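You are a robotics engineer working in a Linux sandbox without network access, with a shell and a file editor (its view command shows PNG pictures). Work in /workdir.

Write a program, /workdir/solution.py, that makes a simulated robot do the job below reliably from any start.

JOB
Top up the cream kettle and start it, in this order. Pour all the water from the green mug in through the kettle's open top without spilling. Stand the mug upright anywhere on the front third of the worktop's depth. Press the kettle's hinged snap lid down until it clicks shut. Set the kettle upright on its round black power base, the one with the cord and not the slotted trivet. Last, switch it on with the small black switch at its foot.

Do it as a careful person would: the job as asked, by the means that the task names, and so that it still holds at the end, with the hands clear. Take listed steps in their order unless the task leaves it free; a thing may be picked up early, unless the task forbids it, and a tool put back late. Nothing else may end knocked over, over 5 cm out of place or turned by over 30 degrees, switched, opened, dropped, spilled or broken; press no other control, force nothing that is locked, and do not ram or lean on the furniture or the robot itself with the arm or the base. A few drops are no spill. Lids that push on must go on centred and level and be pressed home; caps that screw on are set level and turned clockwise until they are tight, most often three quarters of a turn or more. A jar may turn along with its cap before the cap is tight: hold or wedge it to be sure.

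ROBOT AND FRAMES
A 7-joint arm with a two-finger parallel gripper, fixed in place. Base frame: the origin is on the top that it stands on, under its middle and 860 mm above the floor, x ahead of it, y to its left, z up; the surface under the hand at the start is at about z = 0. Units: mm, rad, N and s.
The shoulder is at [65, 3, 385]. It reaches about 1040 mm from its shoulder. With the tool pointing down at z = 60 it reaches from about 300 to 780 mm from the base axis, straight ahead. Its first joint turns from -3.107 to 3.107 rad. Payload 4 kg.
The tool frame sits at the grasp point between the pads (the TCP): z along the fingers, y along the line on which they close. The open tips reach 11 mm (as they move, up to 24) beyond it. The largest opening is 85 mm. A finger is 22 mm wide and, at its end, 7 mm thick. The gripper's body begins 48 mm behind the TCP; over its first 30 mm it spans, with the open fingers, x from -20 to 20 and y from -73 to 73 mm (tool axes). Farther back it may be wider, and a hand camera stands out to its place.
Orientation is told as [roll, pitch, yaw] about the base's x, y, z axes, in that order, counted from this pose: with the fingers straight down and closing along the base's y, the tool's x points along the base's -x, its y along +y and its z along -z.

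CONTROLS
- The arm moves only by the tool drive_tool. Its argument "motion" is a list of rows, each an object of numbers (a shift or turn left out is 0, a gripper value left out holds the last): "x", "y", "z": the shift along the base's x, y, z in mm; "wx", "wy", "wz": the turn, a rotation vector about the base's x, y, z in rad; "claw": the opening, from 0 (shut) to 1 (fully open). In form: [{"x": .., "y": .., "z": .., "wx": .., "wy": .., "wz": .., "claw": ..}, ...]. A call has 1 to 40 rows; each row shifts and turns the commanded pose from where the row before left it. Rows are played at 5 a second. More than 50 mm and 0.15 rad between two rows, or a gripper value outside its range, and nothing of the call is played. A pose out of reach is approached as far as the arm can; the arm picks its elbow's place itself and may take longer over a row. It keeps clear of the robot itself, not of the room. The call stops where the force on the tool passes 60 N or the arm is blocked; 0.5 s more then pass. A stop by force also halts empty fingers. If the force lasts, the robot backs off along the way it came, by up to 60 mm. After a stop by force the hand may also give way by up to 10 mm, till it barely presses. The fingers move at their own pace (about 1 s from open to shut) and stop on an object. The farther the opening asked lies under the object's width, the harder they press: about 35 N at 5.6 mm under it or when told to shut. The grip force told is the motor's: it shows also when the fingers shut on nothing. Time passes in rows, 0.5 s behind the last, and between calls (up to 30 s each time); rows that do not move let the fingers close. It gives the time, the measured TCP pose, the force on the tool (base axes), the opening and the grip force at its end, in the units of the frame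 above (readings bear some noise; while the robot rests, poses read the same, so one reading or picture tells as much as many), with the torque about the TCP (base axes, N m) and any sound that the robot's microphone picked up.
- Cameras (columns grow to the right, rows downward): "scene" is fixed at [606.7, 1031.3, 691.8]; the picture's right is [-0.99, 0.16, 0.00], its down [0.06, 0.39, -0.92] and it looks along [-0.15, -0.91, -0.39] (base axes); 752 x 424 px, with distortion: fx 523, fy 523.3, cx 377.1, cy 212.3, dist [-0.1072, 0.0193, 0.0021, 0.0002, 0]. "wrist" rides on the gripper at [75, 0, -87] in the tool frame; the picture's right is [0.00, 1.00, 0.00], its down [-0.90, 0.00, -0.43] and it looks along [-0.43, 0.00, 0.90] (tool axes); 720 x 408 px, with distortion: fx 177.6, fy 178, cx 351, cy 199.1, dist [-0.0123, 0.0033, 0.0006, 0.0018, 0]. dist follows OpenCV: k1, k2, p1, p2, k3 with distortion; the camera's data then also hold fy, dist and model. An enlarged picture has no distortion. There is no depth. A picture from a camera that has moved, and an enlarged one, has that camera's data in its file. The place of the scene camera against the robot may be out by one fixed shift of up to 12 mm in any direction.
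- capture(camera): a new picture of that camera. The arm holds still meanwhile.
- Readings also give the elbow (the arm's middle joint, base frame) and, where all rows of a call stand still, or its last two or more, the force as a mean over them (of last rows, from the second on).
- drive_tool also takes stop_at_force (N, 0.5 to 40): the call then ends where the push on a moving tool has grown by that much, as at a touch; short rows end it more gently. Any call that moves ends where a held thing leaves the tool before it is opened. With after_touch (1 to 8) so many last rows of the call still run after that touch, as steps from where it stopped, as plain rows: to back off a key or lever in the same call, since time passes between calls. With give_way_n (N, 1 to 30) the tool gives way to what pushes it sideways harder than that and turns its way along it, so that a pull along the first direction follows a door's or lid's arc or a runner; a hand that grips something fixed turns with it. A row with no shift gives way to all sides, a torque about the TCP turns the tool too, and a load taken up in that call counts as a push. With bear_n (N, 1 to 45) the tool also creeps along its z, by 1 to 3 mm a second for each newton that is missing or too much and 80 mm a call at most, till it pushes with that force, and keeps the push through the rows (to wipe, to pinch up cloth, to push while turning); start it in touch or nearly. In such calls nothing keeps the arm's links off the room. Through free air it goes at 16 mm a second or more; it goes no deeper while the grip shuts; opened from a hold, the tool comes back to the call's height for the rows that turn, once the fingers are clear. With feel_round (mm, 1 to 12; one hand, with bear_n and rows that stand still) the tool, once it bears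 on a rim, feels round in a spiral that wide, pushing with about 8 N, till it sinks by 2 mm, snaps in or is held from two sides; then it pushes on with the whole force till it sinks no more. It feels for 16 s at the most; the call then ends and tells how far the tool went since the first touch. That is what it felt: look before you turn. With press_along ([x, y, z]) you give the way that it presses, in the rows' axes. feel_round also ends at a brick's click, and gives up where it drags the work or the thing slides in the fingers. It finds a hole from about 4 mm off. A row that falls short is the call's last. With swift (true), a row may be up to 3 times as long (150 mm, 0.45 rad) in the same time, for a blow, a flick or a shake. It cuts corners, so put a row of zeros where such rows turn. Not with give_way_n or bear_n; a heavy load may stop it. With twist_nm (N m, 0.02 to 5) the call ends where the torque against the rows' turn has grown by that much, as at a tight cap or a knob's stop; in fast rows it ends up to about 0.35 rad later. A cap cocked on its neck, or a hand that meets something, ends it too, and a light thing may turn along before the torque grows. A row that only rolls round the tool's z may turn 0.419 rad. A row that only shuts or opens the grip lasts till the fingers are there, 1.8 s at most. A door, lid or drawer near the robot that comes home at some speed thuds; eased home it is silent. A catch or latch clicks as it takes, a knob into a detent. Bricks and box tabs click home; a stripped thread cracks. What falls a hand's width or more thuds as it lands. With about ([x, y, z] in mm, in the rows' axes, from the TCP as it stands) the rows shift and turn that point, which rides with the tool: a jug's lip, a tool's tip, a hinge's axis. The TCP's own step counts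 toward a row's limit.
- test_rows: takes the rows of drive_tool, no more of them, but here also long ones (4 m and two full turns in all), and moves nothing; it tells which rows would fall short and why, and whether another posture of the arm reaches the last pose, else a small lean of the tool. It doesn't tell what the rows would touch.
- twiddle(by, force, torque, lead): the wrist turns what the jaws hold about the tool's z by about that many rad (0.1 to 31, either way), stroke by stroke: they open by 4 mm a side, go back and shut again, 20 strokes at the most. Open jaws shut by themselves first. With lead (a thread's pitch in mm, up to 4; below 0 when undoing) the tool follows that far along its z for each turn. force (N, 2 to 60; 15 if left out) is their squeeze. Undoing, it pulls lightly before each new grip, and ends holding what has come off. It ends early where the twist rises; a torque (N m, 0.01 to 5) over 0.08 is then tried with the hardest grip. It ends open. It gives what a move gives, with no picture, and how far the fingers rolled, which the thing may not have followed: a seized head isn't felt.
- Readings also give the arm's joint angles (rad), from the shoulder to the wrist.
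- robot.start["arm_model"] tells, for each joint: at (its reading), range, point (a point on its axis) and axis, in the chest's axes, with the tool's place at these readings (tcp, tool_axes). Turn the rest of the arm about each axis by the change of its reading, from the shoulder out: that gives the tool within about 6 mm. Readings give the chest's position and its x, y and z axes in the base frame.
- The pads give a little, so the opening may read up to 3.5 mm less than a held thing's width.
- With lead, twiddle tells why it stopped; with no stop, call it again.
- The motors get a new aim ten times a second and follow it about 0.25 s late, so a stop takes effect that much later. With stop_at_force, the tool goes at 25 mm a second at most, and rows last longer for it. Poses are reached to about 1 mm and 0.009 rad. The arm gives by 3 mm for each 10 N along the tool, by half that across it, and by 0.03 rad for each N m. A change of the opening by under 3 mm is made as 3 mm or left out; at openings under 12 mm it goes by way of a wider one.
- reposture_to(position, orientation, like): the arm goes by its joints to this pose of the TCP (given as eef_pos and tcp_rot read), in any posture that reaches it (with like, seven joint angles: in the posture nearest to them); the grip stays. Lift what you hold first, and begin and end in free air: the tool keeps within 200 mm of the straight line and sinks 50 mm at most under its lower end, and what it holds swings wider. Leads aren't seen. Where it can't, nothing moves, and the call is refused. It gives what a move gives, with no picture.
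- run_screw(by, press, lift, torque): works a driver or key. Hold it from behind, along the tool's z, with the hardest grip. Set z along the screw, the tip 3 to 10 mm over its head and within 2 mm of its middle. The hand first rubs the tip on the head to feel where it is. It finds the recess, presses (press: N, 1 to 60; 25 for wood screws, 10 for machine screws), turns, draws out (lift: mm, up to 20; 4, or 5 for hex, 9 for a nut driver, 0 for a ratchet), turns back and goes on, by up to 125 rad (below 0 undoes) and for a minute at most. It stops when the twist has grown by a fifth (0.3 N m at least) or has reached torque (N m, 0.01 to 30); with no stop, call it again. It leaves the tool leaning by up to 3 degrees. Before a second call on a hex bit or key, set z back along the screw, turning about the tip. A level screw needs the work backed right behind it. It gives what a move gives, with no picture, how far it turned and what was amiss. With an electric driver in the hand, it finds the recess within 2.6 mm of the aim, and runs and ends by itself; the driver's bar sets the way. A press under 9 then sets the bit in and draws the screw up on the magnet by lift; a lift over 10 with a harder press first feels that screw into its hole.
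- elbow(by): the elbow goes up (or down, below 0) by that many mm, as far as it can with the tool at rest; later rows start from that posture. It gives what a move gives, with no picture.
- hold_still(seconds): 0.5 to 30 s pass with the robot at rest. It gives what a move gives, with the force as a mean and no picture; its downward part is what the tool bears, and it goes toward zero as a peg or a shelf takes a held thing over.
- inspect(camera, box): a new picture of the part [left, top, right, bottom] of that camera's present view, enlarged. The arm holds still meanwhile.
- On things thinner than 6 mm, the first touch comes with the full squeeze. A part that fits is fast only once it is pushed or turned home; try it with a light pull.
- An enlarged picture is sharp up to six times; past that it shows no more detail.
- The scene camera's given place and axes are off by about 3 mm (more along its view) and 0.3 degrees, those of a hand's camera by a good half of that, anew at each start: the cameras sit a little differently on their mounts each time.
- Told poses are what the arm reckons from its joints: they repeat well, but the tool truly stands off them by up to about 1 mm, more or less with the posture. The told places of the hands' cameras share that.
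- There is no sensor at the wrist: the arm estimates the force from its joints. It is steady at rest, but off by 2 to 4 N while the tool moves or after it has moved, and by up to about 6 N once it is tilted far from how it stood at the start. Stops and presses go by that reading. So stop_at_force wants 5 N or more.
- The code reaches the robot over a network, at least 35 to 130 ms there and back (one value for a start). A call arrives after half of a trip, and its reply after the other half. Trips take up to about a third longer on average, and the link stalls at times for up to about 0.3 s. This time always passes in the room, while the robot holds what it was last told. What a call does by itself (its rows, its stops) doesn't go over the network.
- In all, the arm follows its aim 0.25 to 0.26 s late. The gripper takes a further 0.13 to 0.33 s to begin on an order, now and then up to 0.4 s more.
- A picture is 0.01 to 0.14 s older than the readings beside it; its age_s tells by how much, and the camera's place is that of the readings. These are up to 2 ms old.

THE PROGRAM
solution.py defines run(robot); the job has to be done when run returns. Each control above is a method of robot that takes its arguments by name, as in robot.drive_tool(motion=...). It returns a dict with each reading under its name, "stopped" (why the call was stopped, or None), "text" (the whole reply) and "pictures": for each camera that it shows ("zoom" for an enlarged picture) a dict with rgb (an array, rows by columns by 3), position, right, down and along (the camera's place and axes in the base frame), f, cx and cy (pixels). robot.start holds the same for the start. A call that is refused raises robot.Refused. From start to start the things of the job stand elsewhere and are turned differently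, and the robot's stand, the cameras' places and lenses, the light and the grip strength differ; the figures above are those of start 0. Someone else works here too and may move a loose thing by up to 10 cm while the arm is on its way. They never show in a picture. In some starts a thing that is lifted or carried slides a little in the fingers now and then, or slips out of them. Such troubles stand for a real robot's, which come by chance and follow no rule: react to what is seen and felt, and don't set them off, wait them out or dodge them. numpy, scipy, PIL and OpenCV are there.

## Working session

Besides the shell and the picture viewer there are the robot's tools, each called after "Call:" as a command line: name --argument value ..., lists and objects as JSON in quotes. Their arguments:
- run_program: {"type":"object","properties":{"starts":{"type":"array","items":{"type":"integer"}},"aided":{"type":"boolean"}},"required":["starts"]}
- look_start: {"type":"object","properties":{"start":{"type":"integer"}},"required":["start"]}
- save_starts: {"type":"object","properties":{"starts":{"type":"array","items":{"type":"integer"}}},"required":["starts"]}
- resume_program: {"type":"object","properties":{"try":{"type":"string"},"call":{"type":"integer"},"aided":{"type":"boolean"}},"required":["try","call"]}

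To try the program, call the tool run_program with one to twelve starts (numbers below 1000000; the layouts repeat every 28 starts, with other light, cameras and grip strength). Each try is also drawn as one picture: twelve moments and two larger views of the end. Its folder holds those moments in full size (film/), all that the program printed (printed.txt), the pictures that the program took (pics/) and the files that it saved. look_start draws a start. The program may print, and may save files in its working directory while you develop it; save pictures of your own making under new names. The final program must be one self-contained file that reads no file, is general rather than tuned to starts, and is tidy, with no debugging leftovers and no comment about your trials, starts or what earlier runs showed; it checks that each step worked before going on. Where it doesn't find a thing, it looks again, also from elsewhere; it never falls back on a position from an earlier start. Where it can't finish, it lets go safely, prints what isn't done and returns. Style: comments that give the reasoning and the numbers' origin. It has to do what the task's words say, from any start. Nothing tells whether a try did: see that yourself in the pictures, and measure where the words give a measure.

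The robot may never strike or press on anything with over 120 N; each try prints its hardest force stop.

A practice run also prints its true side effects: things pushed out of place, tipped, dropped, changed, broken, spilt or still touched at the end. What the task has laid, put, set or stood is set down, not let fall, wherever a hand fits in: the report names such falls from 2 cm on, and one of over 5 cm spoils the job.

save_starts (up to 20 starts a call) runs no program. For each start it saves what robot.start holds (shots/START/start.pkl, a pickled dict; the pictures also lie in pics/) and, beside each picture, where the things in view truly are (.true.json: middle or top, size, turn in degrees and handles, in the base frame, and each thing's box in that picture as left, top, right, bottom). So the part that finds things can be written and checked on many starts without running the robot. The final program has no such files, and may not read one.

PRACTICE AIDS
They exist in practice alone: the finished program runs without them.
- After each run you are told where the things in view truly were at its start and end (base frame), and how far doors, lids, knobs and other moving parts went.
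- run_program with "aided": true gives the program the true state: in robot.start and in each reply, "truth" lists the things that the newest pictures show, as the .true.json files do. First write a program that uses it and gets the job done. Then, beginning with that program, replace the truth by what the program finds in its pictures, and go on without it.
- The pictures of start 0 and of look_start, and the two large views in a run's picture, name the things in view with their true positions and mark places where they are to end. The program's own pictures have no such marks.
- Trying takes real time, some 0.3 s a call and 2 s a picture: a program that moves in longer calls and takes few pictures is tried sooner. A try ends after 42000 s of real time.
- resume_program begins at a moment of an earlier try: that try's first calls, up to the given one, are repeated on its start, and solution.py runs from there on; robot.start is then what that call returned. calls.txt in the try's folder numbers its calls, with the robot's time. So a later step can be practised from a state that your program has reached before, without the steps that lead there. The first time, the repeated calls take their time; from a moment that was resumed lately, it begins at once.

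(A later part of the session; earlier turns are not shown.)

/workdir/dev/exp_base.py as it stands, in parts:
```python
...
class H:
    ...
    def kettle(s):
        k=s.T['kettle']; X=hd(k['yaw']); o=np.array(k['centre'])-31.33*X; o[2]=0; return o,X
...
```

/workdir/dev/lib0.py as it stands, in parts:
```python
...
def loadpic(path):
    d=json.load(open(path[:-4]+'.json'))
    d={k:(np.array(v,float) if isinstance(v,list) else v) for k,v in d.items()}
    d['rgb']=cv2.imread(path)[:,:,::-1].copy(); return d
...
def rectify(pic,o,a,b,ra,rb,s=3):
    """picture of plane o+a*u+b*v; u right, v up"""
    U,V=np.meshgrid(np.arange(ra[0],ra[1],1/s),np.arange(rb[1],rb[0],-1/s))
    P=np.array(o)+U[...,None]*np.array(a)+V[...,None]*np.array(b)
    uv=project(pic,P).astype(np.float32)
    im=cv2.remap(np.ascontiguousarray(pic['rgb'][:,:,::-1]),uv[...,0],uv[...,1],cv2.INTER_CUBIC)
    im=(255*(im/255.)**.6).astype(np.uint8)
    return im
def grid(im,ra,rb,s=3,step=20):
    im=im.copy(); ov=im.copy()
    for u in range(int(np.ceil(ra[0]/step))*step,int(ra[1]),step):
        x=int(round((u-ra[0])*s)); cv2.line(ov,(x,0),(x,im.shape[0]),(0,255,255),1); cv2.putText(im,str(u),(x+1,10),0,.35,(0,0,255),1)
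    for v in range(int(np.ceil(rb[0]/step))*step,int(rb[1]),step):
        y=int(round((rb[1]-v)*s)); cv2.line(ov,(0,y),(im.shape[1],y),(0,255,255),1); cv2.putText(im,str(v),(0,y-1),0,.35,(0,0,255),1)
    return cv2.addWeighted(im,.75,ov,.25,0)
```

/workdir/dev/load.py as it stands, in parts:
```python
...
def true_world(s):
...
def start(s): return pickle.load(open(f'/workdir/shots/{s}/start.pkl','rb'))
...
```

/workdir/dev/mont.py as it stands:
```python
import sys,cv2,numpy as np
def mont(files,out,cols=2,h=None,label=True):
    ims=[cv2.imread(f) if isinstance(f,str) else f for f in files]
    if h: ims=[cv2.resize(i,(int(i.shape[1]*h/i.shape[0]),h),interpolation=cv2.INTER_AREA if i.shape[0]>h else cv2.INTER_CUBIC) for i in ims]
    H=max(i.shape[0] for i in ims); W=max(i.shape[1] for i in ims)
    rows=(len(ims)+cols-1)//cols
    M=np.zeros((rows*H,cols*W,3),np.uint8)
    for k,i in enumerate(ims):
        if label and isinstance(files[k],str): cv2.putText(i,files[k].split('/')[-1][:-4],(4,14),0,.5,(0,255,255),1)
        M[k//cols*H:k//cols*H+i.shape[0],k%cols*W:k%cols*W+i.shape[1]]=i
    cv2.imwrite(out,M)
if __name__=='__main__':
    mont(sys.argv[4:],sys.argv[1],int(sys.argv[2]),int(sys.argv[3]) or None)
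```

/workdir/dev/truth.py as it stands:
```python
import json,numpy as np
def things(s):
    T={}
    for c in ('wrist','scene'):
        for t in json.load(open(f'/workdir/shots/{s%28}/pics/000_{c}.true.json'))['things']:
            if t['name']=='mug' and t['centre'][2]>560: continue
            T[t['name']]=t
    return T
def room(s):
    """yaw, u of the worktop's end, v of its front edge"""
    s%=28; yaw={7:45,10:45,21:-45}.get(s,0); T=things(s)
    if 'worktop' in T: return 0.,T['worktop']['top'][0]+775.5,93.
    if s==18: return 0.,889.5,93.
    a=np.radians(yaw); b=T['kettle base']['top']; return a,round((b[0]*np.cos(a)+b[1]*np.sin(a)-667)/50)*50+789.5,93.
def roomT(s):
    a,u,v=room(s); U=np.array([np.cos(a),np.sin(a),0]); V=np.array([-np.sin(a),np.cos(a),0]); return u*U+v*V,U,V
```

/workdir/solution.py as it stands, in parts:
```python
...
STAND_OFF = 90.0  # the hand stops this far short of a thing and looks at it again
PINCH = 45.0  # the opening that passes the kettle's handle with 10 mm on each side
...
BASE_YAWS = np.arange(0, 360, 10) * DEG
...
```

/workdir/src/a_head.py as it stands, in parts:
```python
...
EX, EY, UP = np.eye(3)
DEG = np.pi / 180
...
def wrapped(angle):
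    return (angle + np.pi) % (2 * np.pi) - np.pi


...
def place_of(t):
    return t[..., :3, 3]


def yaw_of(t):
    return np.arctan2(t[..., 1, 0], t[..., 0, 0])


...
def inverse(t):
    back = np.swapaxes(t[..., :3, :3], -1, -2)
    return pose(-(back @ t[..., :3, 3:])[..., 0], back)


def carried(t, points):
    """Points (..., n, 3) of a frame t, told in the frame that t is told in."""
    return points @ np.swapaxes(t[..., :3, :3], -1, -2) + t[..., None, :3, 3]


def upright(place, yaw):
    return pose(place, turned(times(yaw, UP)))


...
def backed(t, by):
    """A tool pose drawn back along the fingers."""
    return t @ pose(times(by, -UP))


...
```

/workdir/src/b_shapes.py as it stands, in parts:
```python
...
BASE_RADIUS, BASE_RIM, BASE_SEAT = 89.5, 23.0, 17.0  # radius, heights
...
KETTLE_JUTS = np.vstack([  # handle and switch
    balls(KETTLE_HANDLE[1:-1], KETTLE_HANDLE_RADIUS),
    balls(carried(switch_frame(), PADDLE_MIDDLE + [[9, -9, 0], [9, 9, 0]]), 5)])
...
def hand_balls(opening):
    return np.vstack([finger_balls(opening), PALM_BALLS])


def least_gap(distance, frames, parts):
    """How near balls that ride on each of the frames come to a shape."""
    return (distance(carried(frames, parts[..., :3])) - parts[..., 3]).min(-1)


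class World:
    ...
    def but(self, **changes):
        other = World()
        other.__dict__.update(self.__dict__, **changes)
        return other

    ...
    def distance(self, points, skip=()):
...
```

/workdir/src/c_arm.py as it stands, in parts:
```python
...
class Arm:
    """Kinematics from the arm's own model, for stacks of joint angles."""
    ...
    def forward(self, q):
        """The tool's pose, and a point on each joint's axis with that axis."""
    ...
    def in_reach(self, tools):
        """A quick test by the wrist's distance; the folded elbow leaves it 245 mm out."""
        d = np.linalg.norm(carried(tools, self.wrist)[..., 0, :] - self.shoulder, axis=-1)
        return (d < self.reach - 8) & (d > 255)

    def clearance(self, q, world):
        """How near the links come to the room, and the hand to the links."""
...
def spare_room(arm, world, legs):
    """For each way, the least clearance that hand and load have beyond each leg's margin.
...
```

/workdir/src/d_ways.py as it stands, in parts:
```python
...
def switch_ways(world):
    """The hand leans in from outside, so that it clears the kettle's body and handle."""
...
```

View /workdir/view/m1.png

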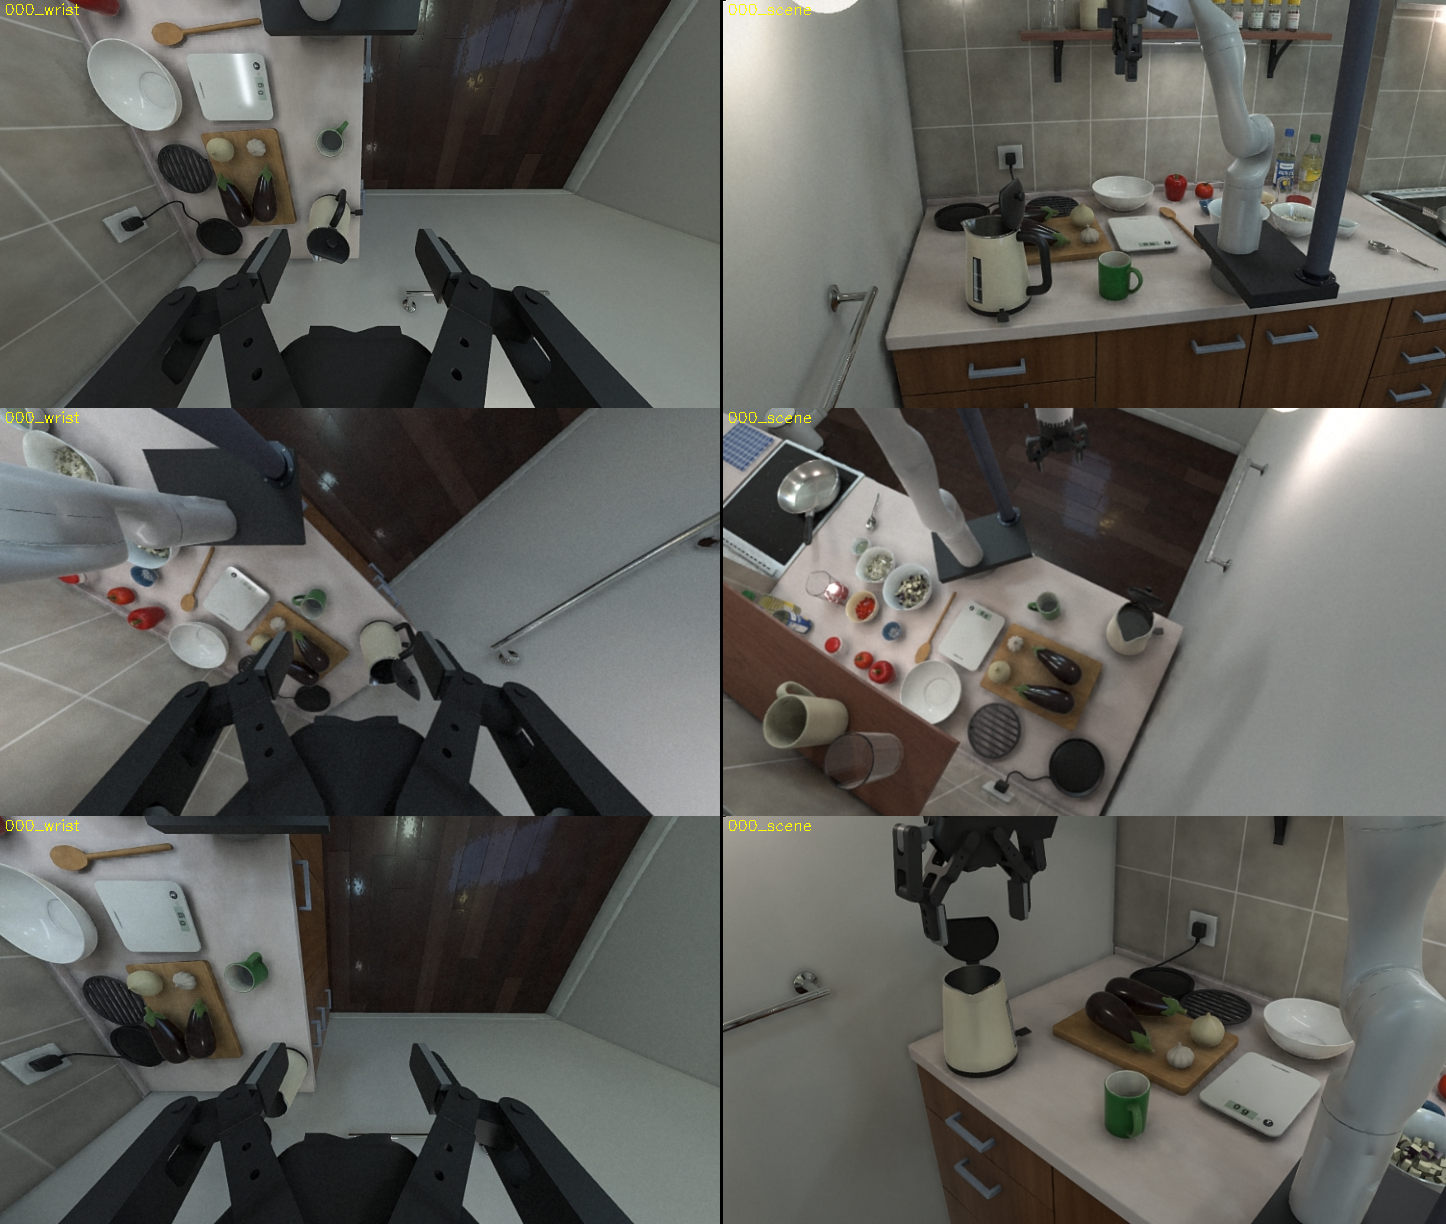

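```bash
cd /workdir; export OMP_NUM_THREADS=1 OPENBLAS_NUM_THREADS=1; cat > dev/t11.py <<'E'
exec(open('/workdir/dev/load.py').read())
for s in map(int,sys.argv[1:]):
    arm=Arm(start(s)); w=true_world(s); w.lid=0
    print(s,'base',place_of(inverse(w.room)@w.base),place_of(w.base),'kettle',place_of(inverse(w.room)@w.kettle),wrapped(yaw_of(w.kettle)-yaw_of(w.room))/DEG)
    for yaw in BASE_YAWS:
        there = w.but(kettle=upright(place_of(w.base) + BASE_SEAT * UP, yaw+yaw_of(w.room)), lid=0)
        room = least_gap(lambda p: there.distance(p, ("kettle",)), there.kettle, KETTLE_JUTS)
        cost, legs = switch_ways(there)
        press = spare_room(arm, there, legs(np.arange(len(cost))))
        g=there.kettle@WRENCH_GRIPS
        a=least_gap(lambda p:there.distance(p,('kettle',)),g,hand_balls(PINCH))
        b=least_gap(lambda p:there.distance(p,('kettle',)),backed(g,STAND_OFF),hand_balls(PINCH))
        print(round(yaw/DEG),round(room),(press>0).sum(),a.round(),b.round(),arm.in_reach(g).astype(int))
E
python3 dev/t11.py 2 13; python3 dev/mont.py view/m1.png 2 408 shots/2/pics/000_wrist.png shots/2/pics/000_scene.png shots/6/pics/000_wrist.png shots/6/pics/000_scene.png shots/18/pics/000_wrist.png shots/18/pics/000_scene.png
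```

```text
2 base [-203.5 -602.     0. ] [ 694. -500.    0.] kettle [-245.95 -131.65    0.  ] 131.0
0 16 0 [  16.   18.   19. -105.  -84.  -54.] [   2.    4.    8. -188. -159. -118.] [0 0 0 0 0 0]
10 16 0 [ 30.  30.  30. -73. -53. -24.] [  30.   30.   30. -152. -124.  -85.] [0 0 0 0 0 0]
20 16 0 [ 48.  47.  45. -47. -37. -22.] [  61.   60.   56. -108.  -83.  -54.] [0 0 0 0 0 0]
30 16 0 [ 40.  50.  56. -69. -55. -36.] [  41.   74.   85. -124. -105.  -78.] [1 1 1 0 0 0]
40 16 0 [ 17.  34.  45. -84. -67. -44.] [  30.   61.   74. -148. -126.  -94.] [1 1 1 0 0 0]
50 16 0 [  1.  20.  36. -90. -71. -45.] [  30.   52.   66. -163. -137. -101.] [1 1 1 0 0 0]
60 16 0 [ -1.  19.  28. -88. -68. -39.] [  30.   50.   63. -167. -139. -100.] [1 1 1 0 0 0]
70 16 0 [ -1.  17.  21. -78. -57. -27.] [  30.   50.   63. -161. -132.  -91.] [1 1 1 0 0 0]
80 1 0 [ -1.  12.  10. -60. -38.  -8.] [  30.   50.   63. -144. -114.  -73.] [1 1 1 0 0 0]
90 -18 0 [ -1.   3.   1. -34. -13.   1.] [  30.   50.   63. -117.  -88.  -47.] [1 1 1 0 0 0]
100 -21 0 [-1.  3.  1. -2.  3.  1.] [ 30.  50.  63. -82. -54. -15.] [1 1 1 0 0 0]
110 -33 3 [-1.  3.  1.  6.  3.  1.] [ 30.  50.  51. -38. -12.  24.] [1 1 1 0 0 0]
120 -30 2 [-1.  3.  1. -1.  3.  1.] [35. 50. 18. 12. 35. 63.] [1 1 1 0 0 0]
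130 -21 2 [ 6.  3.  1. -1.  3.  1.] [37. 50. 11. 35. 50. 63.] [1 1 1 0 0 0]
140 -12 0 [ 6.  3.  1. -1.  3.  1.] [-2. 17. 11. 30. 50. 63.] [1 1 1 1 1 1]
150 -14 0 [ 6.  3.  1. -1. 13. 11.] [-58. -35.  -3.  30.  50.  63.] [0 0 1 1 1 1]
160 -15 0 [-35. -17.   9.  -1.  18.  23.] [-108.  -83.  -47.   30.   50.   63.] [0 0 0 1 1 1]
170 -19 0 [-73. -53. -24.  -1.  19.  36.] [-152. -124.  -85.   30.   50.   63.] [0 0 0 1 1 1]
180 -18 0 [-105.  -84.  -54.   -1.   19.   39.] [-188. -159. -118.   30.   53.   67.] [0 0 0 1 1 1]
190 -14 0 [-130. -109.  -79.    1.   21.   41.] [-215. -185. -143.   30.   61.   76.] [0 0 0 1 1 1]
200 -6 0 [-148. -127.  -97.   10.   14.   15.] [-231. -202. -161.   30.   67.   72.] [0 0 0 1 1 1]
210 10 1 [-158. -138. -110.   -7.   -7.   -6.] [-238. -210. -171.   30.   64.   53.] [0 0 0 1 1 1]
220 -7 5 [-160. -142. -116.  -26.  -26.  -25.] [-233. -208. -172.   41.   38.   28.] [0 0 0 1 1 1]
230 -23 8 [-154. -138. -115.  -31.  -30.  -31.] [-219. -196. -164.   26.   19.   10.] [0 0 0 1 1 1]
240 -10 12 [-140. -126. -107.  -33.  -33.  -34.] [-194. -175. -148.    8.    0.   -7.] [0 0 0 1 1 1]
250 10 15 [-118. -107.  -92.  -37.  -34.  -35.] [-160. -145. -125.  -14.  -18.  -17.] [0 0 0 1 1 1]
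260 14 11 [-89. -82. -71. -48. -41. -40.] [-118. -108.  -94.  -40.  -40.  -40.] [0 0 0 1 1 0]
270 12 5 [-54. -53. -51. -61. -53. -51.] [-117.  -88.  -63.  -69.  -66.  -63.] [0 0 0 0 0 0]
280 -1 0 [-60. -40. -40. -89. -82. -71.] [-144. -114.  -73. -118. -108.  -94.] [0 0 0 0 0 0]
290 -9 0 [ -78.  -57.  -27. -118. -107.  -92.] [-161. -132.  -91. -160. -145. -125.] [0 0 0 0 0 0]
300 -7 0 [ -88.  -68.  -39. -140. -126. -107.] [-167. -139. -100. -194. -175. -148.] [0 0 0 0 0 0]
310 12 0 [ -90.  -71.  -45. -154. -138. -115.] [-163. -137. -101. -219. -196. -164.] [0 0 0 0 0 0]
320 16 0 [ -84.  -67.  -44. -160. -142. -116.] [-148. -126.  -94. -233. -208. -172.] [0 0 0 0 0 0]
330 16 0 [ -69.  -55.  -36. -158. -138. -110.] [-124. -105.  -78. -238. -210. -171.] [0 0 0 0 0 0]
340 16 0 [ -47.  -37.  -22. -148. -127.  -97.] [ -90.  -75.  -54. -231. -202. -161.] [0 0 0 0 0 0]
350 16 0 [ -18.  -11.   -1. -130. -109.  -79.] [ -47.  -37.  -23. -215. -185. -143.] [0 0 0 0 0 0]
13 base [-248.5 -639.     0. ] [ 699. -537.    0.] kettle [-164.85  -89.58    0.  ] -36.0
0 2 0 [  57.   63.   64. -142. -121.  -91.] [  47.   49.   53. -225. -196. -155.] [0 0 0 0 0 0]
10 13 0 [  44.   57.   68. -110.  -90.  -61.] [  55.   75.   75. -189. -161. -122.] [0 0 0 0 0 0]
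20 16 0 [ 28.  39.  53. -72. -54. -28.] [  38.   61.   75. -145. -120.  -84.] [0 0 0 0 0 0]
30 16 0 [  7.  23.  42. -30. -14.   9.] [ 30.  52.  66. -95. -72. -40.] [1 1 1 0 0 0]
40 16 0 [ -1.  19.  38. -39. -22.   1.] [  30.   50.   63. -103.  -81.  -49.] [1 1 1 0 0 0]
50 16 0 [ -1.  19.  31. -45. -26.  -0.] [  30.   50.   63. -118.  -92.  -56.] [1 1 1 0 0 0]
60 4 0 [ -1.  19.  25. -43. -23.   6.] [  30.   50.   63. -122.  -94.  -55.] [1 1 1 0 0 0]
70 -13 0 [ -1.  12.  10. -33. -12.   1.] [  30.   50.   63. -116.  -87.  -46.] [1 1 1 0 0 0]
80 -19 0 [ -1.   3.   1. -15.   3.   1.] [ 30.  50.  63. -99. -69. -28.] [1 1 1 0 0 0]
90 -20 0 [-1.  3.  1.  6.  3.  1.] [ 30.  50.  63. -72. -43.  -2.] [1 1 1 0 0 0]
100 -19 0 [-1.  3.  1.  4.  3.  1.] [ 30.  50.  60. -37.  -9.  30.] [1 1 1 0 0 0]
110 -13 0 [-1.  3.  1. -1.  3.  1.] [35. 50. 31.  7. 33. 63.] [1 1 1 0 0 0]
120 -4 0 [ 6.  3.  1. -1.  3.  1.] [37. 50. 24. 33. 50. 63.] [1 1 1 0 0 0]
130 -1 0 [ 6.  3.  1. -1.  8.  5.] [20. 34. 25. 30. 50. 63.] [1 1 1 0 0 0]
140 -5 0 [ 6.  4.  4. -1. 17. 18.] [-39. -20.   6.  30.  50.  63.] [1 1 1 1 1 1]
150 -6 0 [-30. -14.   9.  -1.  19.  25.] [-95. -72. -40.  30.  50.  63.] [0 0 0 1 1 1]
160 -5 0 [-72. -54. -28.  -1.  19.  39.] [-145. -120.  -84.   30.   50.   63.] [0 0 0 1 1 1]
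170 -1 0 [-110.  -90.  -61.   -1.   19.   39.] [-189. -161. -122.   30.   55.   70.] [0 0 0 1 1 1]
180 6 0 [-142. -121.  -91.    5.   23.   38.] [-225. -196. -155.   30.   65.   83.] [0 0 0 1 1 1]
190 16 2 [-167. -146. -116.   12.   21.   22.] [-252. -222. -180.   30.   67.   63.] [0 0 0 1 1 1]
200 14 4 [-185. -164. -134.    5.    5.    7.] [-268. -239. -198.   30.   68.   47.] [0 0 0 1 1 1]
210 1 7 [-195. -175. -147.   -5.   -5.   -4.] [-275. -247. -208.   42.   64.   45.] [0 0 0 1 1 1]
220 -7 7 [-197. -179. -153.  -17.  -17.  -16.] [-270. -245. -209.   50.   45.   27.] [0 0 0 1 1 1]
230 -20 17 [-191. -175. -152.  -31.  -30.  -29.] [-256. -233. -201.   22.   17.    9.] [0 0 0 1 1 1]
240 -35 13 [-177. -163. -144.  -40.  -41.  -43.] [-231. -212. -185.  -11.  -15.  -20.] [0 0 0 1 1 1]
250 -35 10 [-155. -144. -129.  -59.  -61.  -62.] [-197. -182. -162.  -44.  -47.  -51.] [0 0 0 1 1 1]
260 -23 7 [-126. -119. -108.  -77.  -77.  -77.] [-155. -145. -131.  -77.  -77.  -77.] [0 0 0 0 0 0]
270 -25 2 [-91. -90. -88. -91. -90. -88.] [-106. -103. -100. -106. -103. -100.] [0 0 0 0 0 0]
280 -23 0 [ -77.  -77.  -77. -126. -119. -108.] [ -99.  -77.  -77. -155. -145. -131.] [0 0 0 0 0 0]
290 -17 0 [ -59.  -61.  -62. -155. -144. -129.] [-116.  -87.  -51. -197. -182. -162.] [0 0 0 0 0 0]
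300 -24 0 [ -43.  -41.  -43. -177. -163. -144.] [-122.  -94.  -55. -231. -212. -185.] [0 0 0 0 0 0]
310 -24 0 [ -45.  -26.  -24. -191. -175. -152.] [-118.  -92.  -56. -256. -233. -201.] [0 0 0 0 0 0]
320 -13 0 [ -39.  -22.   -3. -197. -179. -153.] [-103.  -81.  -49. -270. -245. -209.] [0 0 0 0 0 0]
330 -10 0 [ -24.  -10.    9. -195. -175. -147.] [ -79.  -60.  -33. -275. -247. -208.] [0 0 0 0 0 0]
340 -9 0 [  -2.    8.   23. -185. -164. -134.] [ -45.  -30.   -9. -268. -239. -198.] [0 0 0 0 0 0]
350 -5 0 [  27.   34.   44. -167. -146. -116.] [  -2.    8.   22. -252. -222. -180.] [0 0 0 0 0 0]
```

View /workdir/view/m1.png

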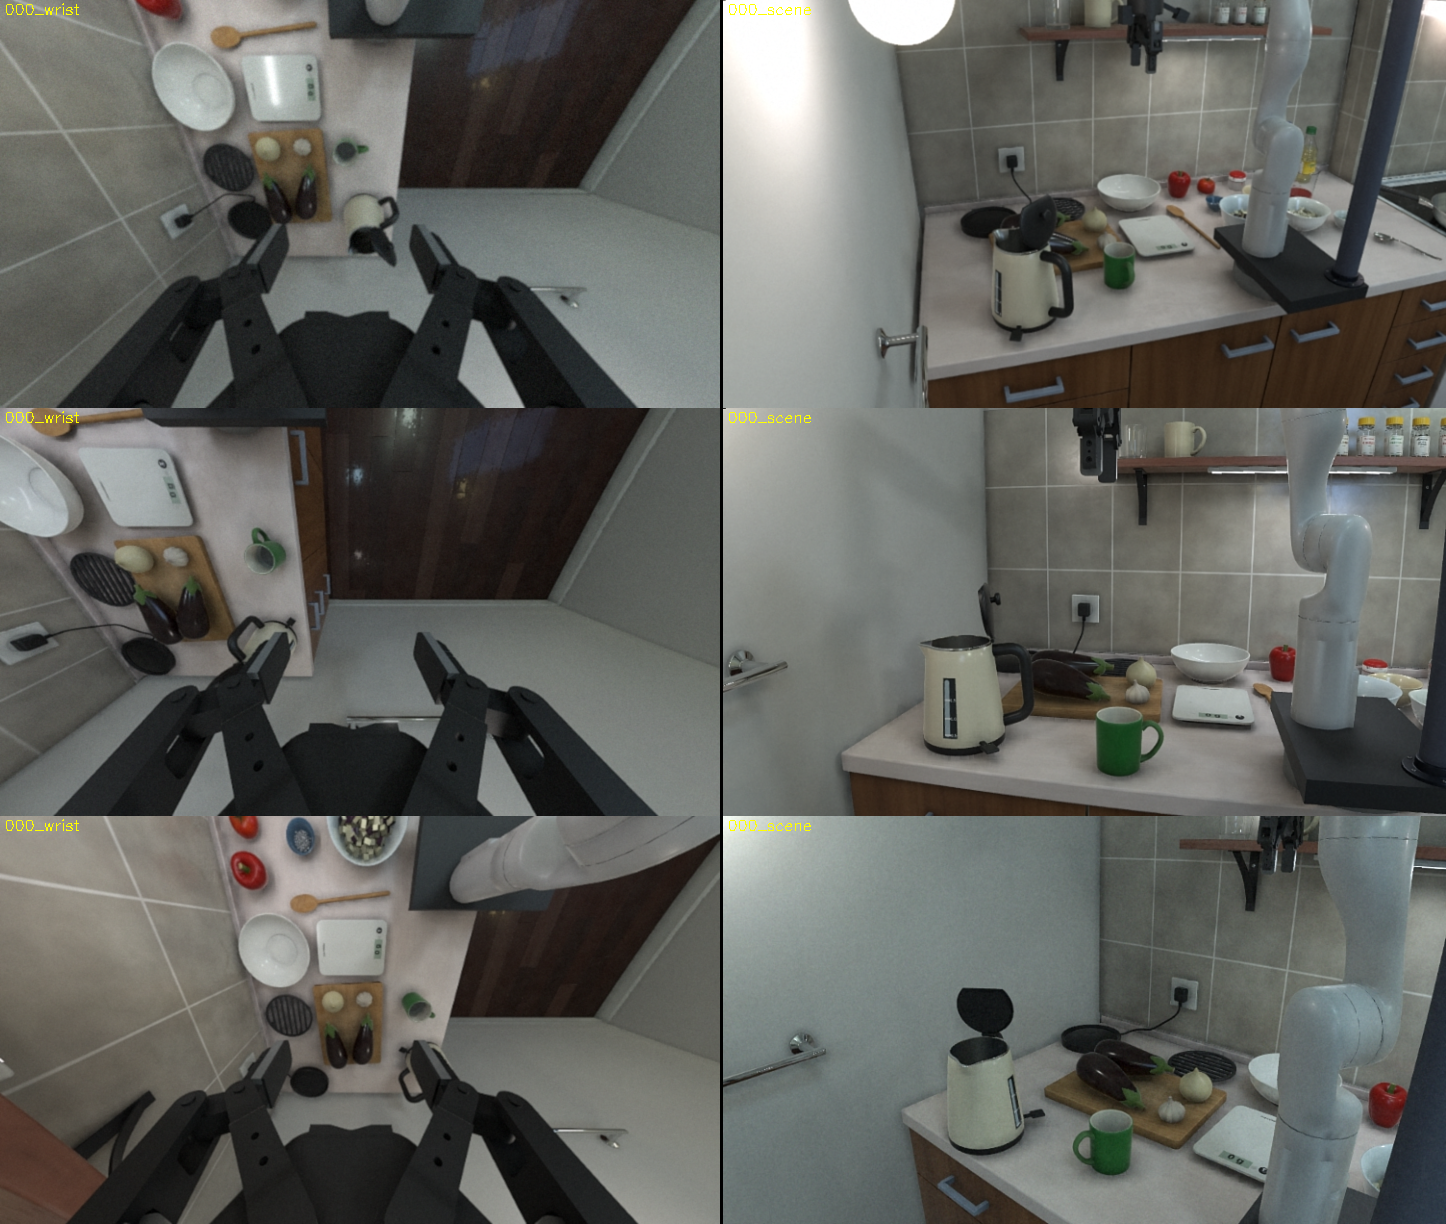

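```bash
cd /workdir; export OMP_NUM_THREADS=1 OPENBLAS_NUM_THREADS=1; cat > dev/t12.py <<'E'
exec(open('/workdir/dev/load.py').read())
import lib0 as L; from mont import mont
ims=[]
for s,v in ((6,-465),(6,-345),(1,-465),(9,-465)):
    w=true_world(s); p=L.loadpic(f'shots/{s}/pics/000_scene.png'); print(s,carried(inverse(w.room),p['position'][None]))
    o=carried(w.room,np.array([[0,v,0.]]))[0]
    ims.append(L.grid(L.rectify(p,o,w.room[:3,0],UP,(-560,-150),(-20,160),1.7),(-560,-150),(-20,160),1.7,20))
for s in (0,2):
    w=true_world(s); p=L.loadpic(f'shots/{s}/pics/000_wrist.png'); print(s,carried(inverse(w.room),p['position'][None]))
    o=carried(w.room,np.array([[0,0,54.]]))[0]
    ims.append(L.grid(L.rectify(p,o,w.room[:3,0],w.room[:3,1],(-560,-60),(-720,-240),1.4),(-560,-60),(-720,-240),1.4,40))
mont(ims[:4],'view/a.png',2); mont(ims[4:],'view/b.png',2)
cv2.imwrite('view/m1.png',np.vstack([cv2.imread('view/a.png')[:,:1394],cv2.imread('view/b.png')[:,:1394]]))
E
python3 dev/t12.py
```

```text
6 [[-633.1  729.7  419.6]]
6 [[-633.1  729.7  419.6]]
1 [[-982.7  766.1  792. ]]
9 [[-944.   458.6  616.4]]
0 [[-602.5  -35.6  628. ]]
2 [[-604.4 -180.6  639.5]]
```

View /workdir/view/m1.png

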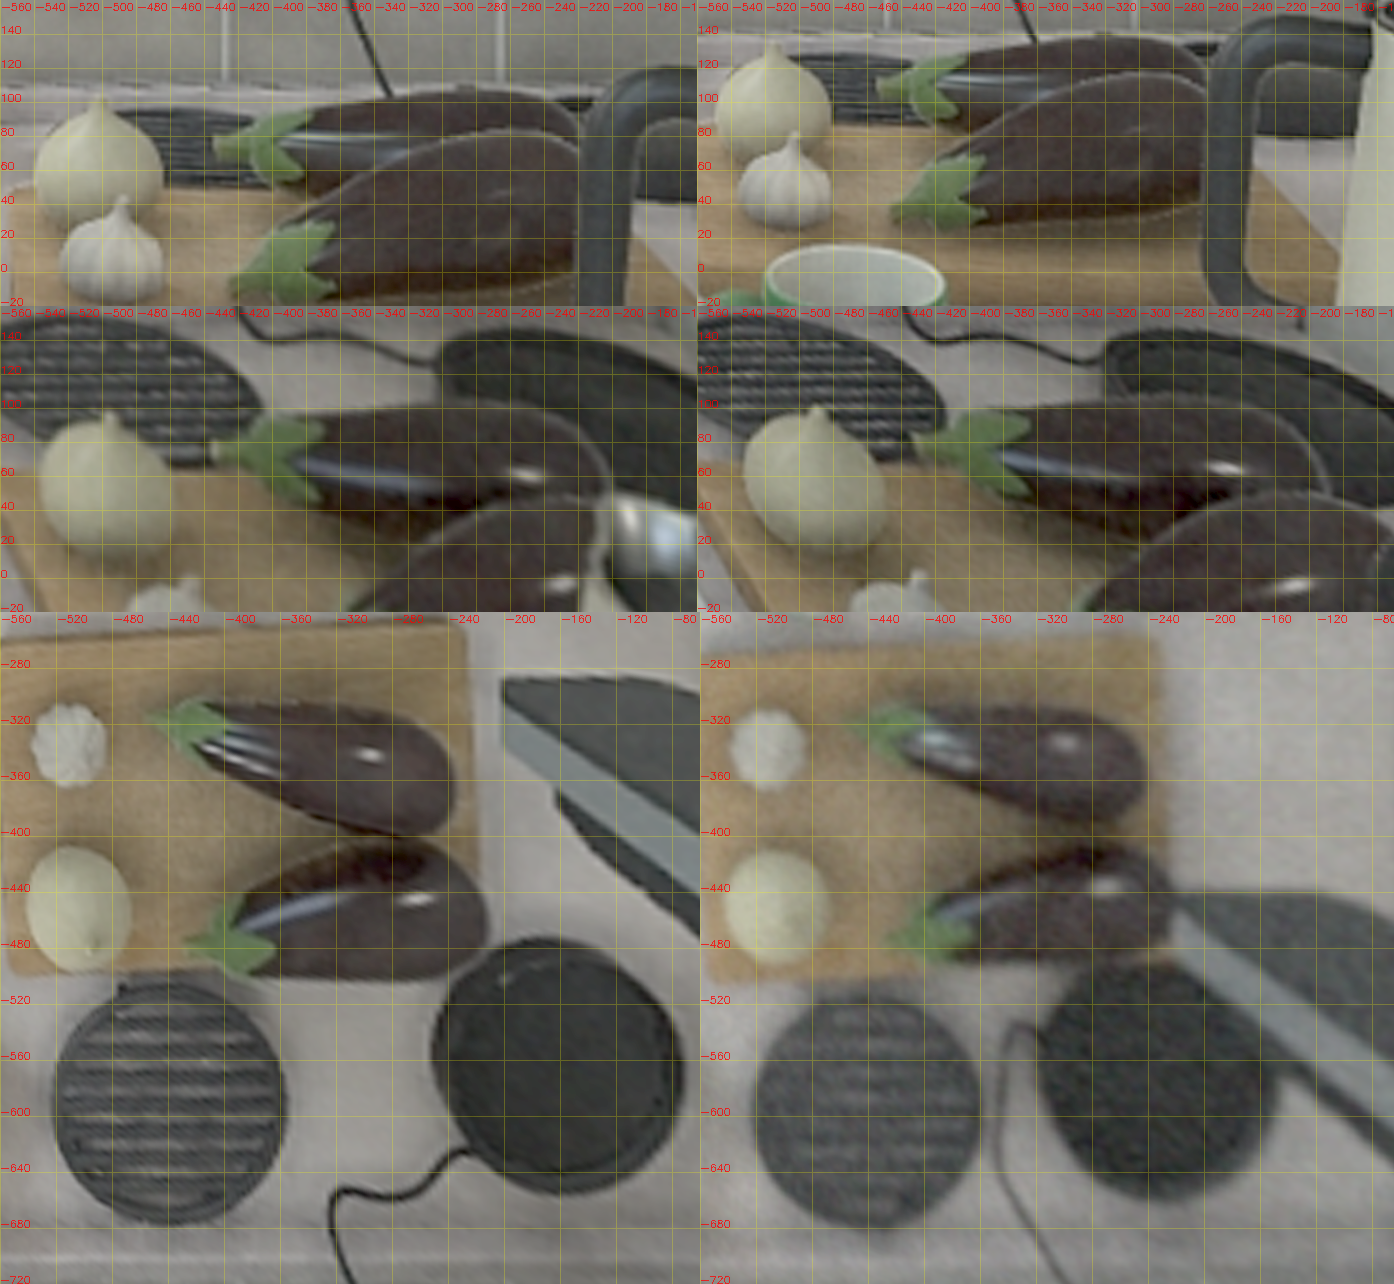

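```bash
cd /workdir; export OMP_NUM_THREADS=1 OPENBLAS_NUM_THREADS=1; cat dev/t8.py dev/t10.py; cat > dev/t13.py <<'E'
exec(open('/workdir/dev/load.py').read())
for s in list(range(28))+[39,67,123]:
    st=start(s); arm=Arm(st); w=true_world(s); q=np.array(st['joint angles']); t,p,_=arm.forward(q)
    print(s,q,'tcp',place_of(t).round(),'elbow',p[3].round(),'cl',round(arm.clearance(q,w)),round(least_gap(w.distance,t,hand_balls(85))),'roomyaw',round(yaw_of(w.room)/DEG),place_of(w.room).round()[:2])
print(arm.reach,arm.wrist,arm.limits)
E
python3 dev/t13.py
```

```text
exec(open('/workdir/dev/load.py').read())
for s in (123,39):
    st=start(s); arm=Arm(st); w=true_world(11); q0=np.array(st['joint angles']); q1=np.array([1.21,1.71,1.01,1.19,-0.27,1.66,-2.2]); print(q0)
    def room(q): return arm.clearance(q,w).round(),least_gap(w.distance,arm.forward(q)[0],hand_balls(85)).round()
    for a,b in ((q0,q1),(q0,np.array([.5,.3,0,1.5,0,1.3,0])),(np.array([.5,.3,0,1.5,0,1.3,-2.2]),q1)):
        print(*room(np.linspace(a,b,12)))
    t=time.time()
    try: print(find_route(arm,w,q0,q1,85))
    except Trouble: print('fail')
    print(time.time()-t)
exec(open('/workdir/dev/load.py').read())
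print('rows dip; cols z; value: body / handle / switch+lid clearance')
for op in (54,46):
  for out in (0,10):
    print('opening',op,'out',out)
    for dip in (0,20,32,44,56,66):
        row=[]
        for z in (85,100,115,128):
            x=np.interp(z,[72,158],[129,125])
            g=backed(aimed([x,0,z],slanted((90+out)*DEG,dip*DEG),UP),-2); gs=np.array([backed(g,b) for b in (0,15,30,50)])
            B=hand_balls(op)
            body=least_gap(lambda p:to_slab(np.hypot(p[...,0],p[...,1])-kettle_radius(p[...,2]),p[...,2],0,196),gs,B).min()
            hd=least_gap(lambda p:to_line(p,KETTLE_HANDLE)-12,gs,B).min()
            row.append('%3d/%3d/%3d'%(body,hd,least_gap(lambda p:np.minimum(to_switch(p),to_lid(p,0)),gs,B).min()))
        print('  ',dip,*row,sep='   ')
for s in (0,2,13,18,26):
    arm=Arm(start(s)); w=true_world(s); w.lid=0; w.mug=None
    yc=base_yaw_costs(arm,w); print(s,{round(y/DEG):round(float(c),2) for y,c in zip(BASE_YAWS,yc) if np.isfinite(c)})
0 [ 2.08 -0.44  1.25  1.44  0.43  1.82  2.39] tcp [371.  66. 540.] elbow [ 153. -146.  769.] cl 80 108 roomyaw 0 [898. 102.]
1 [ 1.92 -0.45  1.25  1.59  0.43  1.69  2.5 ] tcp [375.  28. 496.] elbow [ 129. -163.  767.] cl 80 108 roomyaw 0 [848. 102.]
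2 [-0.02  0.01  0.24  1.38 -0.    1.75 -2.88] tcp [368. -78. 552.] elbow [ 67.  -6. 806.] cl 63 108 roomyaw 0 [898. 102.]
3 [-0.82  0.54 -1.48  1.39  0.54  1.68  2.56] tcp [453.  15. 477.] elbow [ 195. -162.  749.] cl 80 108 roomyaw 0 [798. 102.]
4 [ 0.26  0.23  0.69  1.42 -0.15  1.54 -2.72] tcp [ 447. -105.  474.] elbow [158.  19. 793.] cl 80 108 roomyaw 0 [848. 102.]
5 [ 0.75  0.05  0.05  1.31 -0.    1.78  2.44] tcp [310. 213. 562.] elbow [ 79.  10. 805.] cl 52 108 roomyaw 0 [848. 102.]
6 [ 0.66  0.24 -0.05  1.37  0.01  1.53  2.43] tcp [376. 266. 473.] elbow [141.  56. 794.] cl 62 108 roomyaw 0 [898. 102.]
7 [ 1.41  0.1   0.07  1.37 -0.01  1.67  1.81] tcp [140. 349. 525.] elbow [ 73.  43. 803.] cl 1 108 roomyaw 45 [527. 671.]
8 [ 0.23  0.29 -0.44  1.12  0.13  1.75  2.51] tcp [423. 208. 536.] elbow [177.  21. 788.] cl 80 108 roomyaw 0 [898. 102.]
9 [ 2.08 -0.4   1.28  1.36  0.4   1.88  2.44] tcp [371.  63. 564.] elbow [ 146. -133.  775.] cl 80 108 roomyaw 0 [898. 102.]
10 [ 0.3   0.22  0.61  1.38 -0.12  1.58 -2.85] tcp [455. -62. 488.] elbow [152.  22. 795.] cl 80 44 roomyaw 45 [527. 671.]
11 [-0.91  0.06  0.07  1.5  -0.01  1.58 -2.17] tcp [ 252. -278.  499.] elbow [ 71. -22. 805.] cl 79 108 roomyaw 0 [848. 102.]
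12 [ 0.87  0.06  0.07  1.31 -0.01  1.77  2.34] tcp [289. 240. 558.] elbow [ 80.  15. 805.] cl 49 108 roomyaw 0 [848. 102.]
13 [ 0.62  0.24 -0.08  1.37  0.02  1.53  2.44] tcp [380. 260. 473.] elbow [143.  52. 794.] cl 66 108 roomyaw 0 [948. 102.]
14 [ 2.06 -0.47  1.26  1.63  0.45  1.65  2.34] tcp [370.  70. 482.] elbow [ 155. -158.  763.] cl 80 108 roomyaw 0 [848. 102.]
15 [ 0.21  0.28 -0.44  1.31  0.12  1.58  2.51] tcp [420. 210. 486.] elbow [171.  18. 790.] cl 80 108 roomyaw 0 [898. 102.]
16 [ 1.87 -0.62  1.14  1.59  0.57  1.8   2.47] tcp [374. -33. 496.] elbow [ 139. -227.  730.] cl 80 108 roomyaw 0 [848. 102.]
17 [ 0.32  0.22  0.64  1.36 -0.13  1.6  -2.84] tcp [456. -65. 493.] elbow [154.  24. 795.] cl 80 108 roomyaw 0 [898. 102.]
18 [-0.62  0.06  0.42  1.38 -0.02  1.71 -2.11] tcp [ 244. -286.  537.] elbow [ 80. -22. 805.] cl 80 107 roomyaw 0 [898. 102.]
19 [ 0.08  0.26 -0.51  1.17  0.13  1.74  2.58] tcp [426. 172. 535.] elbow [167.   2. 792.] cl 80 108 roomyaw 0 [898. 102.]
20 [ 0.33  0.25 -0.33  1.25  0.08  1.66  2.5 ] tcp [403. 221. 512.] elbow [157.  27. 793.] cl 80 108 roomyaw 0 [798. 102.]
21 [-1.1   0.19  0.07  1.42 -0.01  1.54 -1.97] tcp [ 217. -360.  478.] elbow [ 91. -73. 798.] cl 80 108 roomyaw -45 [ 636. -492.]
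22 [ 0.55  0.04  0.05  1.31 -0.    1.79  2.64] tcp [341. 156. 566.] elbow [ 76.   3. 805.] cl 57 108 roomyaw 0 [798. 102.]
23 [ 0.17  0.26 -0.46  1.2   0.12  1.71  2.54] tcp [417. 194. 527.] elbow [164.  12. 792.] cl 80 108 roomyaw 0 [848. 102.]
24 [ 2.09 -0.43  1.25  1.42  0.43  1.84  2.39] tcp [371.  66. 547.] elbow [ 154. -144.  769.] cl 80 108 roomyaw 0 [848. 102.]
25 [-0.38  0.23  0.39  1.28 -0.09  1.64 -2.39] tcp [ 384. -252.  505.] elbow [151. -42. 794.] cl 80 108 roomyaw 0 [898. 102.]
26 [ 2.04 -0.48  1.25  1.64  0.45  1.66  2.36] tcp [371.  62. 481.] elbow [ 153. -163.  762.] cl 80 108 roomyaw 0 [898. 102.]
27 [ 2.17 -0.45  1.26  1.54  0.43  1.73  2.27] tcp [362. 101. 510.] elbow [ 168. -141.  767.] cl 80 108 roomyaw 0 [848. 102.]
39 [ 1.96 -0.18  1.41  1.43  0.18  1.74  2.62] tcp [363.  98. 545.] elbow [ 97. -62. 800.] cl 80 108 roomyaw 0 [848. 102.]
67 [ 0.64  0.24 -0.07  1.39  0.02  1.51  2.44] tcp [377. 263. 467.] elbow [142.  54. 794.] cl 64 108 roomyaw 0 [848. 102.]
123 [-1.94 -0.48 -1.25  1.54 -0.46  1.75 -2.5 ] tcp [377.   9. 498.] elbow [124. 189. 755.] cl 29 108 roomyaw 0 [848. 102.]
735.2471435440268 [[   0.11   -0.16 -309.5 ]] [[-3.05  3.05]
 [-2.2   2.2 ]
 [-3.05  3.05]
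 [ 0.03  2.53]
 [-3.05  3.05]
 [-2.04  2.04]
 [-3.05  3.05]]
```

```bash
cd /workdir; export OMP_NUM_THREADS=1 OPENBLAS_NUM_THREADS=1; python3 dev/t8.py; cat > dev/t13.py <<'E'
exec(open('/workdir/dev/load.py').read())
st=start(123); arm=Arm(st); w=true_world(11); q0=np.array(st['joint angles']); q1=np.array([1.21,1.71,1.01,1.19,-0.27,1.66,-2.2])
def room(q): return arm.clearance(q,w).round(),least_gap(w.distance,arm.forward(q)[0],hand_balls(85)).round()
a=q0.copy(); a[1]=0
b=a.copy(); b[0]=b[2]=0
for x,y in ((q0,a),(a,b),(b,q1)):
    Q=np.linspace(x,y,12); print(*room(Q)); print(arm.forward(Q)[1][::3,[3,5]].round().reshape(4,6))
print(arm.points,arm.axes)
E
python3 dev/t13.py
```

```text
[-1.94 -0.48 -1.25  1.54 -0.46  1.75 -2.5 ]
[ 29. -33.  15.  80.  80.  80.  80.  80.  65.  62.  80.  80.] [108. 108. 108. 108. 108. 101.  32. -12.  -7.  12.  18.  53.]
[ 29. -18. -54. -59. -22.  13.  40.  62.  78.  80.  80.  80.] [108. 108. 108. 108. 108. 108. 108. 108. 108. 108. 108. 108.]
[80. 80. 80. 80. 80. 80. 80. 80. 80. 80. 80. 80.] [108. 108. 108. 108. 108.  95.  88.  81.  76.  71.  61.  53.]
fail
13.387967824935913
[ 1.96 -0.18  1.41  1.43  0.18  1.74  2.62]
[ 80.  54. -16. -51. -49.  -5.  36.  47.  59.  71.  80.  80.] [108. 108. 108. 108. 108. 108. 108. 108. 108. 108. 100.  52.]
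[80. 80. 80. 74. 57. 44. 35. 33. 38. 51. 69. 80.] [108. 108. 108. 108. 108. 108. 108. 108. 108. 108. 108. 108.]
[80. 80. 80. 80. 80. 80. 80. 80. 80. 80. 80. 80.] [108. 108. 108. 108. 108.  95.  88.  81.  75.  71.  62.  52.]
[[ 1.96 -0.18  1.41  1.43  0.18  1.74  2.62]
 [ 0.44  0.11  0.55  1.44 -0.13  1.59 -0.47]
 [ 0.93  1.04  0.89  1.38 -0.05  1.79 -1.  ]
 [ 1.21  1.71  1.01  1.19 -0.27  1.66 -2.2 ]]
3.7674076557159424
[29. 23. 17. 10.  4. -2. -3. -1.  7. 17. 30. 44.] [108. 108. 108. 108. 108. 108. 108. 108. 108. 108. 108. 108.]
[[ 124.  189.  755.  376.    9.  807.]
 [ 105.  143.  778.  355.  -43.  820.]
 [  86.   94.  794.  334.  -97.  825.]
 [  66.   43.  803.  313. -150.  822.]]
[44. 46. 47. 49. 51. 53. 55. 56. 57. 59. 60. 60.] [108. 108. 108. 108. 108. 108. 108. 108. 108. 108. 108. 108.]
[[  53.    9.  805.  300. -186.  816.]
 [  51.    4.  805.  330. -142.  816.]
 [  53.   -1.  805.  354.  -92.  816.]
 [  57.   -5.  805.  369.  -38.  816.]]
[60. 80. 80. 80. 80. 80. 80. 80. 80. 80. 80. 80.] [108. 108. 108. 108. 108. 105.  86.  78.  71.  54.  50.  53.]
[[ 60.  -5. 805. 374.   1. 816.]
 [242.  56. 760. 540.  75. 660.]
 [332. 203. 633. 596. 212. 462.]
 [294. 343. 452. 547. 335. 265.]]
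[[ 59.9   -0.02 256.4 ]
 [ 54.9    1.98 384.7 ]
 [ 84.54  94.77 571.3 ]
 [123.98 189.55 755.  ]
 [292.33  71.28 788.7 ]
 [376.1    9.05 807.2 ]
 [376.4    9.15 639.8 ]] [[ 0.    0.    1.  ]
 [ 0.93 -0.37  0.  ]
 [-0.17 -0.43 -0.89]
 [ 0.6   0.67 -0.44]
 [-0.79  0.59 -0.17]
 [ 0.6   0.8   0.  ]
 [-0.    0.    1.  ]]
```

Call:
save_starts --starts '[30,35,38,41,46,49,58,63,66,69,74,77,86,91,94,97,102,105,119,122]'

```text
shots/30: start.pkl, pics/000_scene.true.json, pics/000_wrist.true.json
shots/35: start.pkl, pics/000_scene.true.json, pics/000_wrist.true.json
shots/38: start.pkl, pics/000_scene.true.json, pics/000_wrist.true.json
shots/41: start.pkl, pics/000_scene.true.json, pics/000_wrist.true.json
shots/46: start.pkl, pics/000_scene.true.json, pics/000_wrist.true.json
shots/49: start.pkl, pics/000_scene.true.json, pics/000_wrist.true.json
shots/58: start.pkl, pics/000_scene.true.json, pics/000_wrist.true.json
shots/63: start.pkl, pics/000_scene.true.json, pics/000_wrist.true.json
shots/66: start.pkl, pics/000_scene.true.json, pics/000_wrist.true.json
shots/69: start.pkl, pics/000_scene.true.json, pics/000_wrist.true.json
shots/74: start.pkl, pics/000_scene.true.json, pics/000_wrist.true.json
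shots/77: start.pkl, pics/000_scene.true.json, pics/000_wrist.true.json
shots/86: start.pkl, pics/000_scene.true.json, pics/000_wrist.true.json
shots/91: start.pkl, pics/000_scene.true.json, pics/000_wrist.true.json
shots/94: start.pkl, pics/000_scene.true.json, pics/000_wrist.true.json
shots/97: start.pkl, pics/000_scene.true.json, pics/000_wrist.true.json
shots/102: start.pkl, pics/000_scene.true.json, pics/000_wrist.true.json
shots/105: start.pkl, pics/000_scene.true.json, pics/000_wrist.true.json
shots/119: start.pkl, pics/000_scene.true.json, pics/000_wrist.true.json
shots/122: start.pkl, pics/000_scene.true.json, pics/000_wrist.true.json
```

Call:
save_starts --starts '[140,141,143,144,145,146,148,149,152,154,155,156,157,159,160,162,163,164,165,166]'

```text
shots/140: start.pkl, pics/000_scene.true.json, pics/000_wrist.true.json
shots/141: start.pkl, pics/000_scene.true.json, pics/000_wrist.true.json
shots/143: start.pkl, pics/000_scene.true.json, pics/000_wrist.true.json
shots/144: start.pkl, pics/000_scene.true.json, pics/000_wrist.true.json
shots/145: start.pkl, pics/000_scene.true.json, pics/000_wrist.true.json
shots/146: start.pkl, pics/000_scene.true.json, pics/000_wrist.true.json
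shots/148: start.pkl, pics/000_scene.true.json, pics/000_wrist.true.json
shots/149: start.pkl, pics/000_scene.true.json, pics/000_wrist.true.json
shots/152: start.pkl, pics/000_scene.true.json, pics/000_wrist.true.json
shots/154: start.pkl, pics/000_scene.true.json, pics/000_wrist.true.json
shots/155: start.pkl, pics/000_scene.true.json, pics/000_wrist.true.json
shots/156: start.pkl, pics/000_scene.true.json, pics/000_wrist.true.json
shots/157: start.pkl, pics/000_scene.true.json, pics/000_wrist.true.json
shots/159: start.pkl, pics/000_scene.true.json, pics/000_wrist.true.json
shots/160: start.pkl, pics/000_scene.true.json, pics/000_wrist.true.json
shots/162: start.pkl, pics/000_scene.true.json, pics/000_wrist.true.json
shots/163: start.pkl, pics/000_scene.true.json, pics/000_wrist.true.json
shots/164: start.pkl, pics/000_scene.true.json, pics/000_wrist.true.json
shots/165: start.pkl, pics/000_scene.true.json, pics/000_wrist.true.json
shots/166: start.pkl, pics/000_scene.true.json, pics/000_wrist.true.json
```

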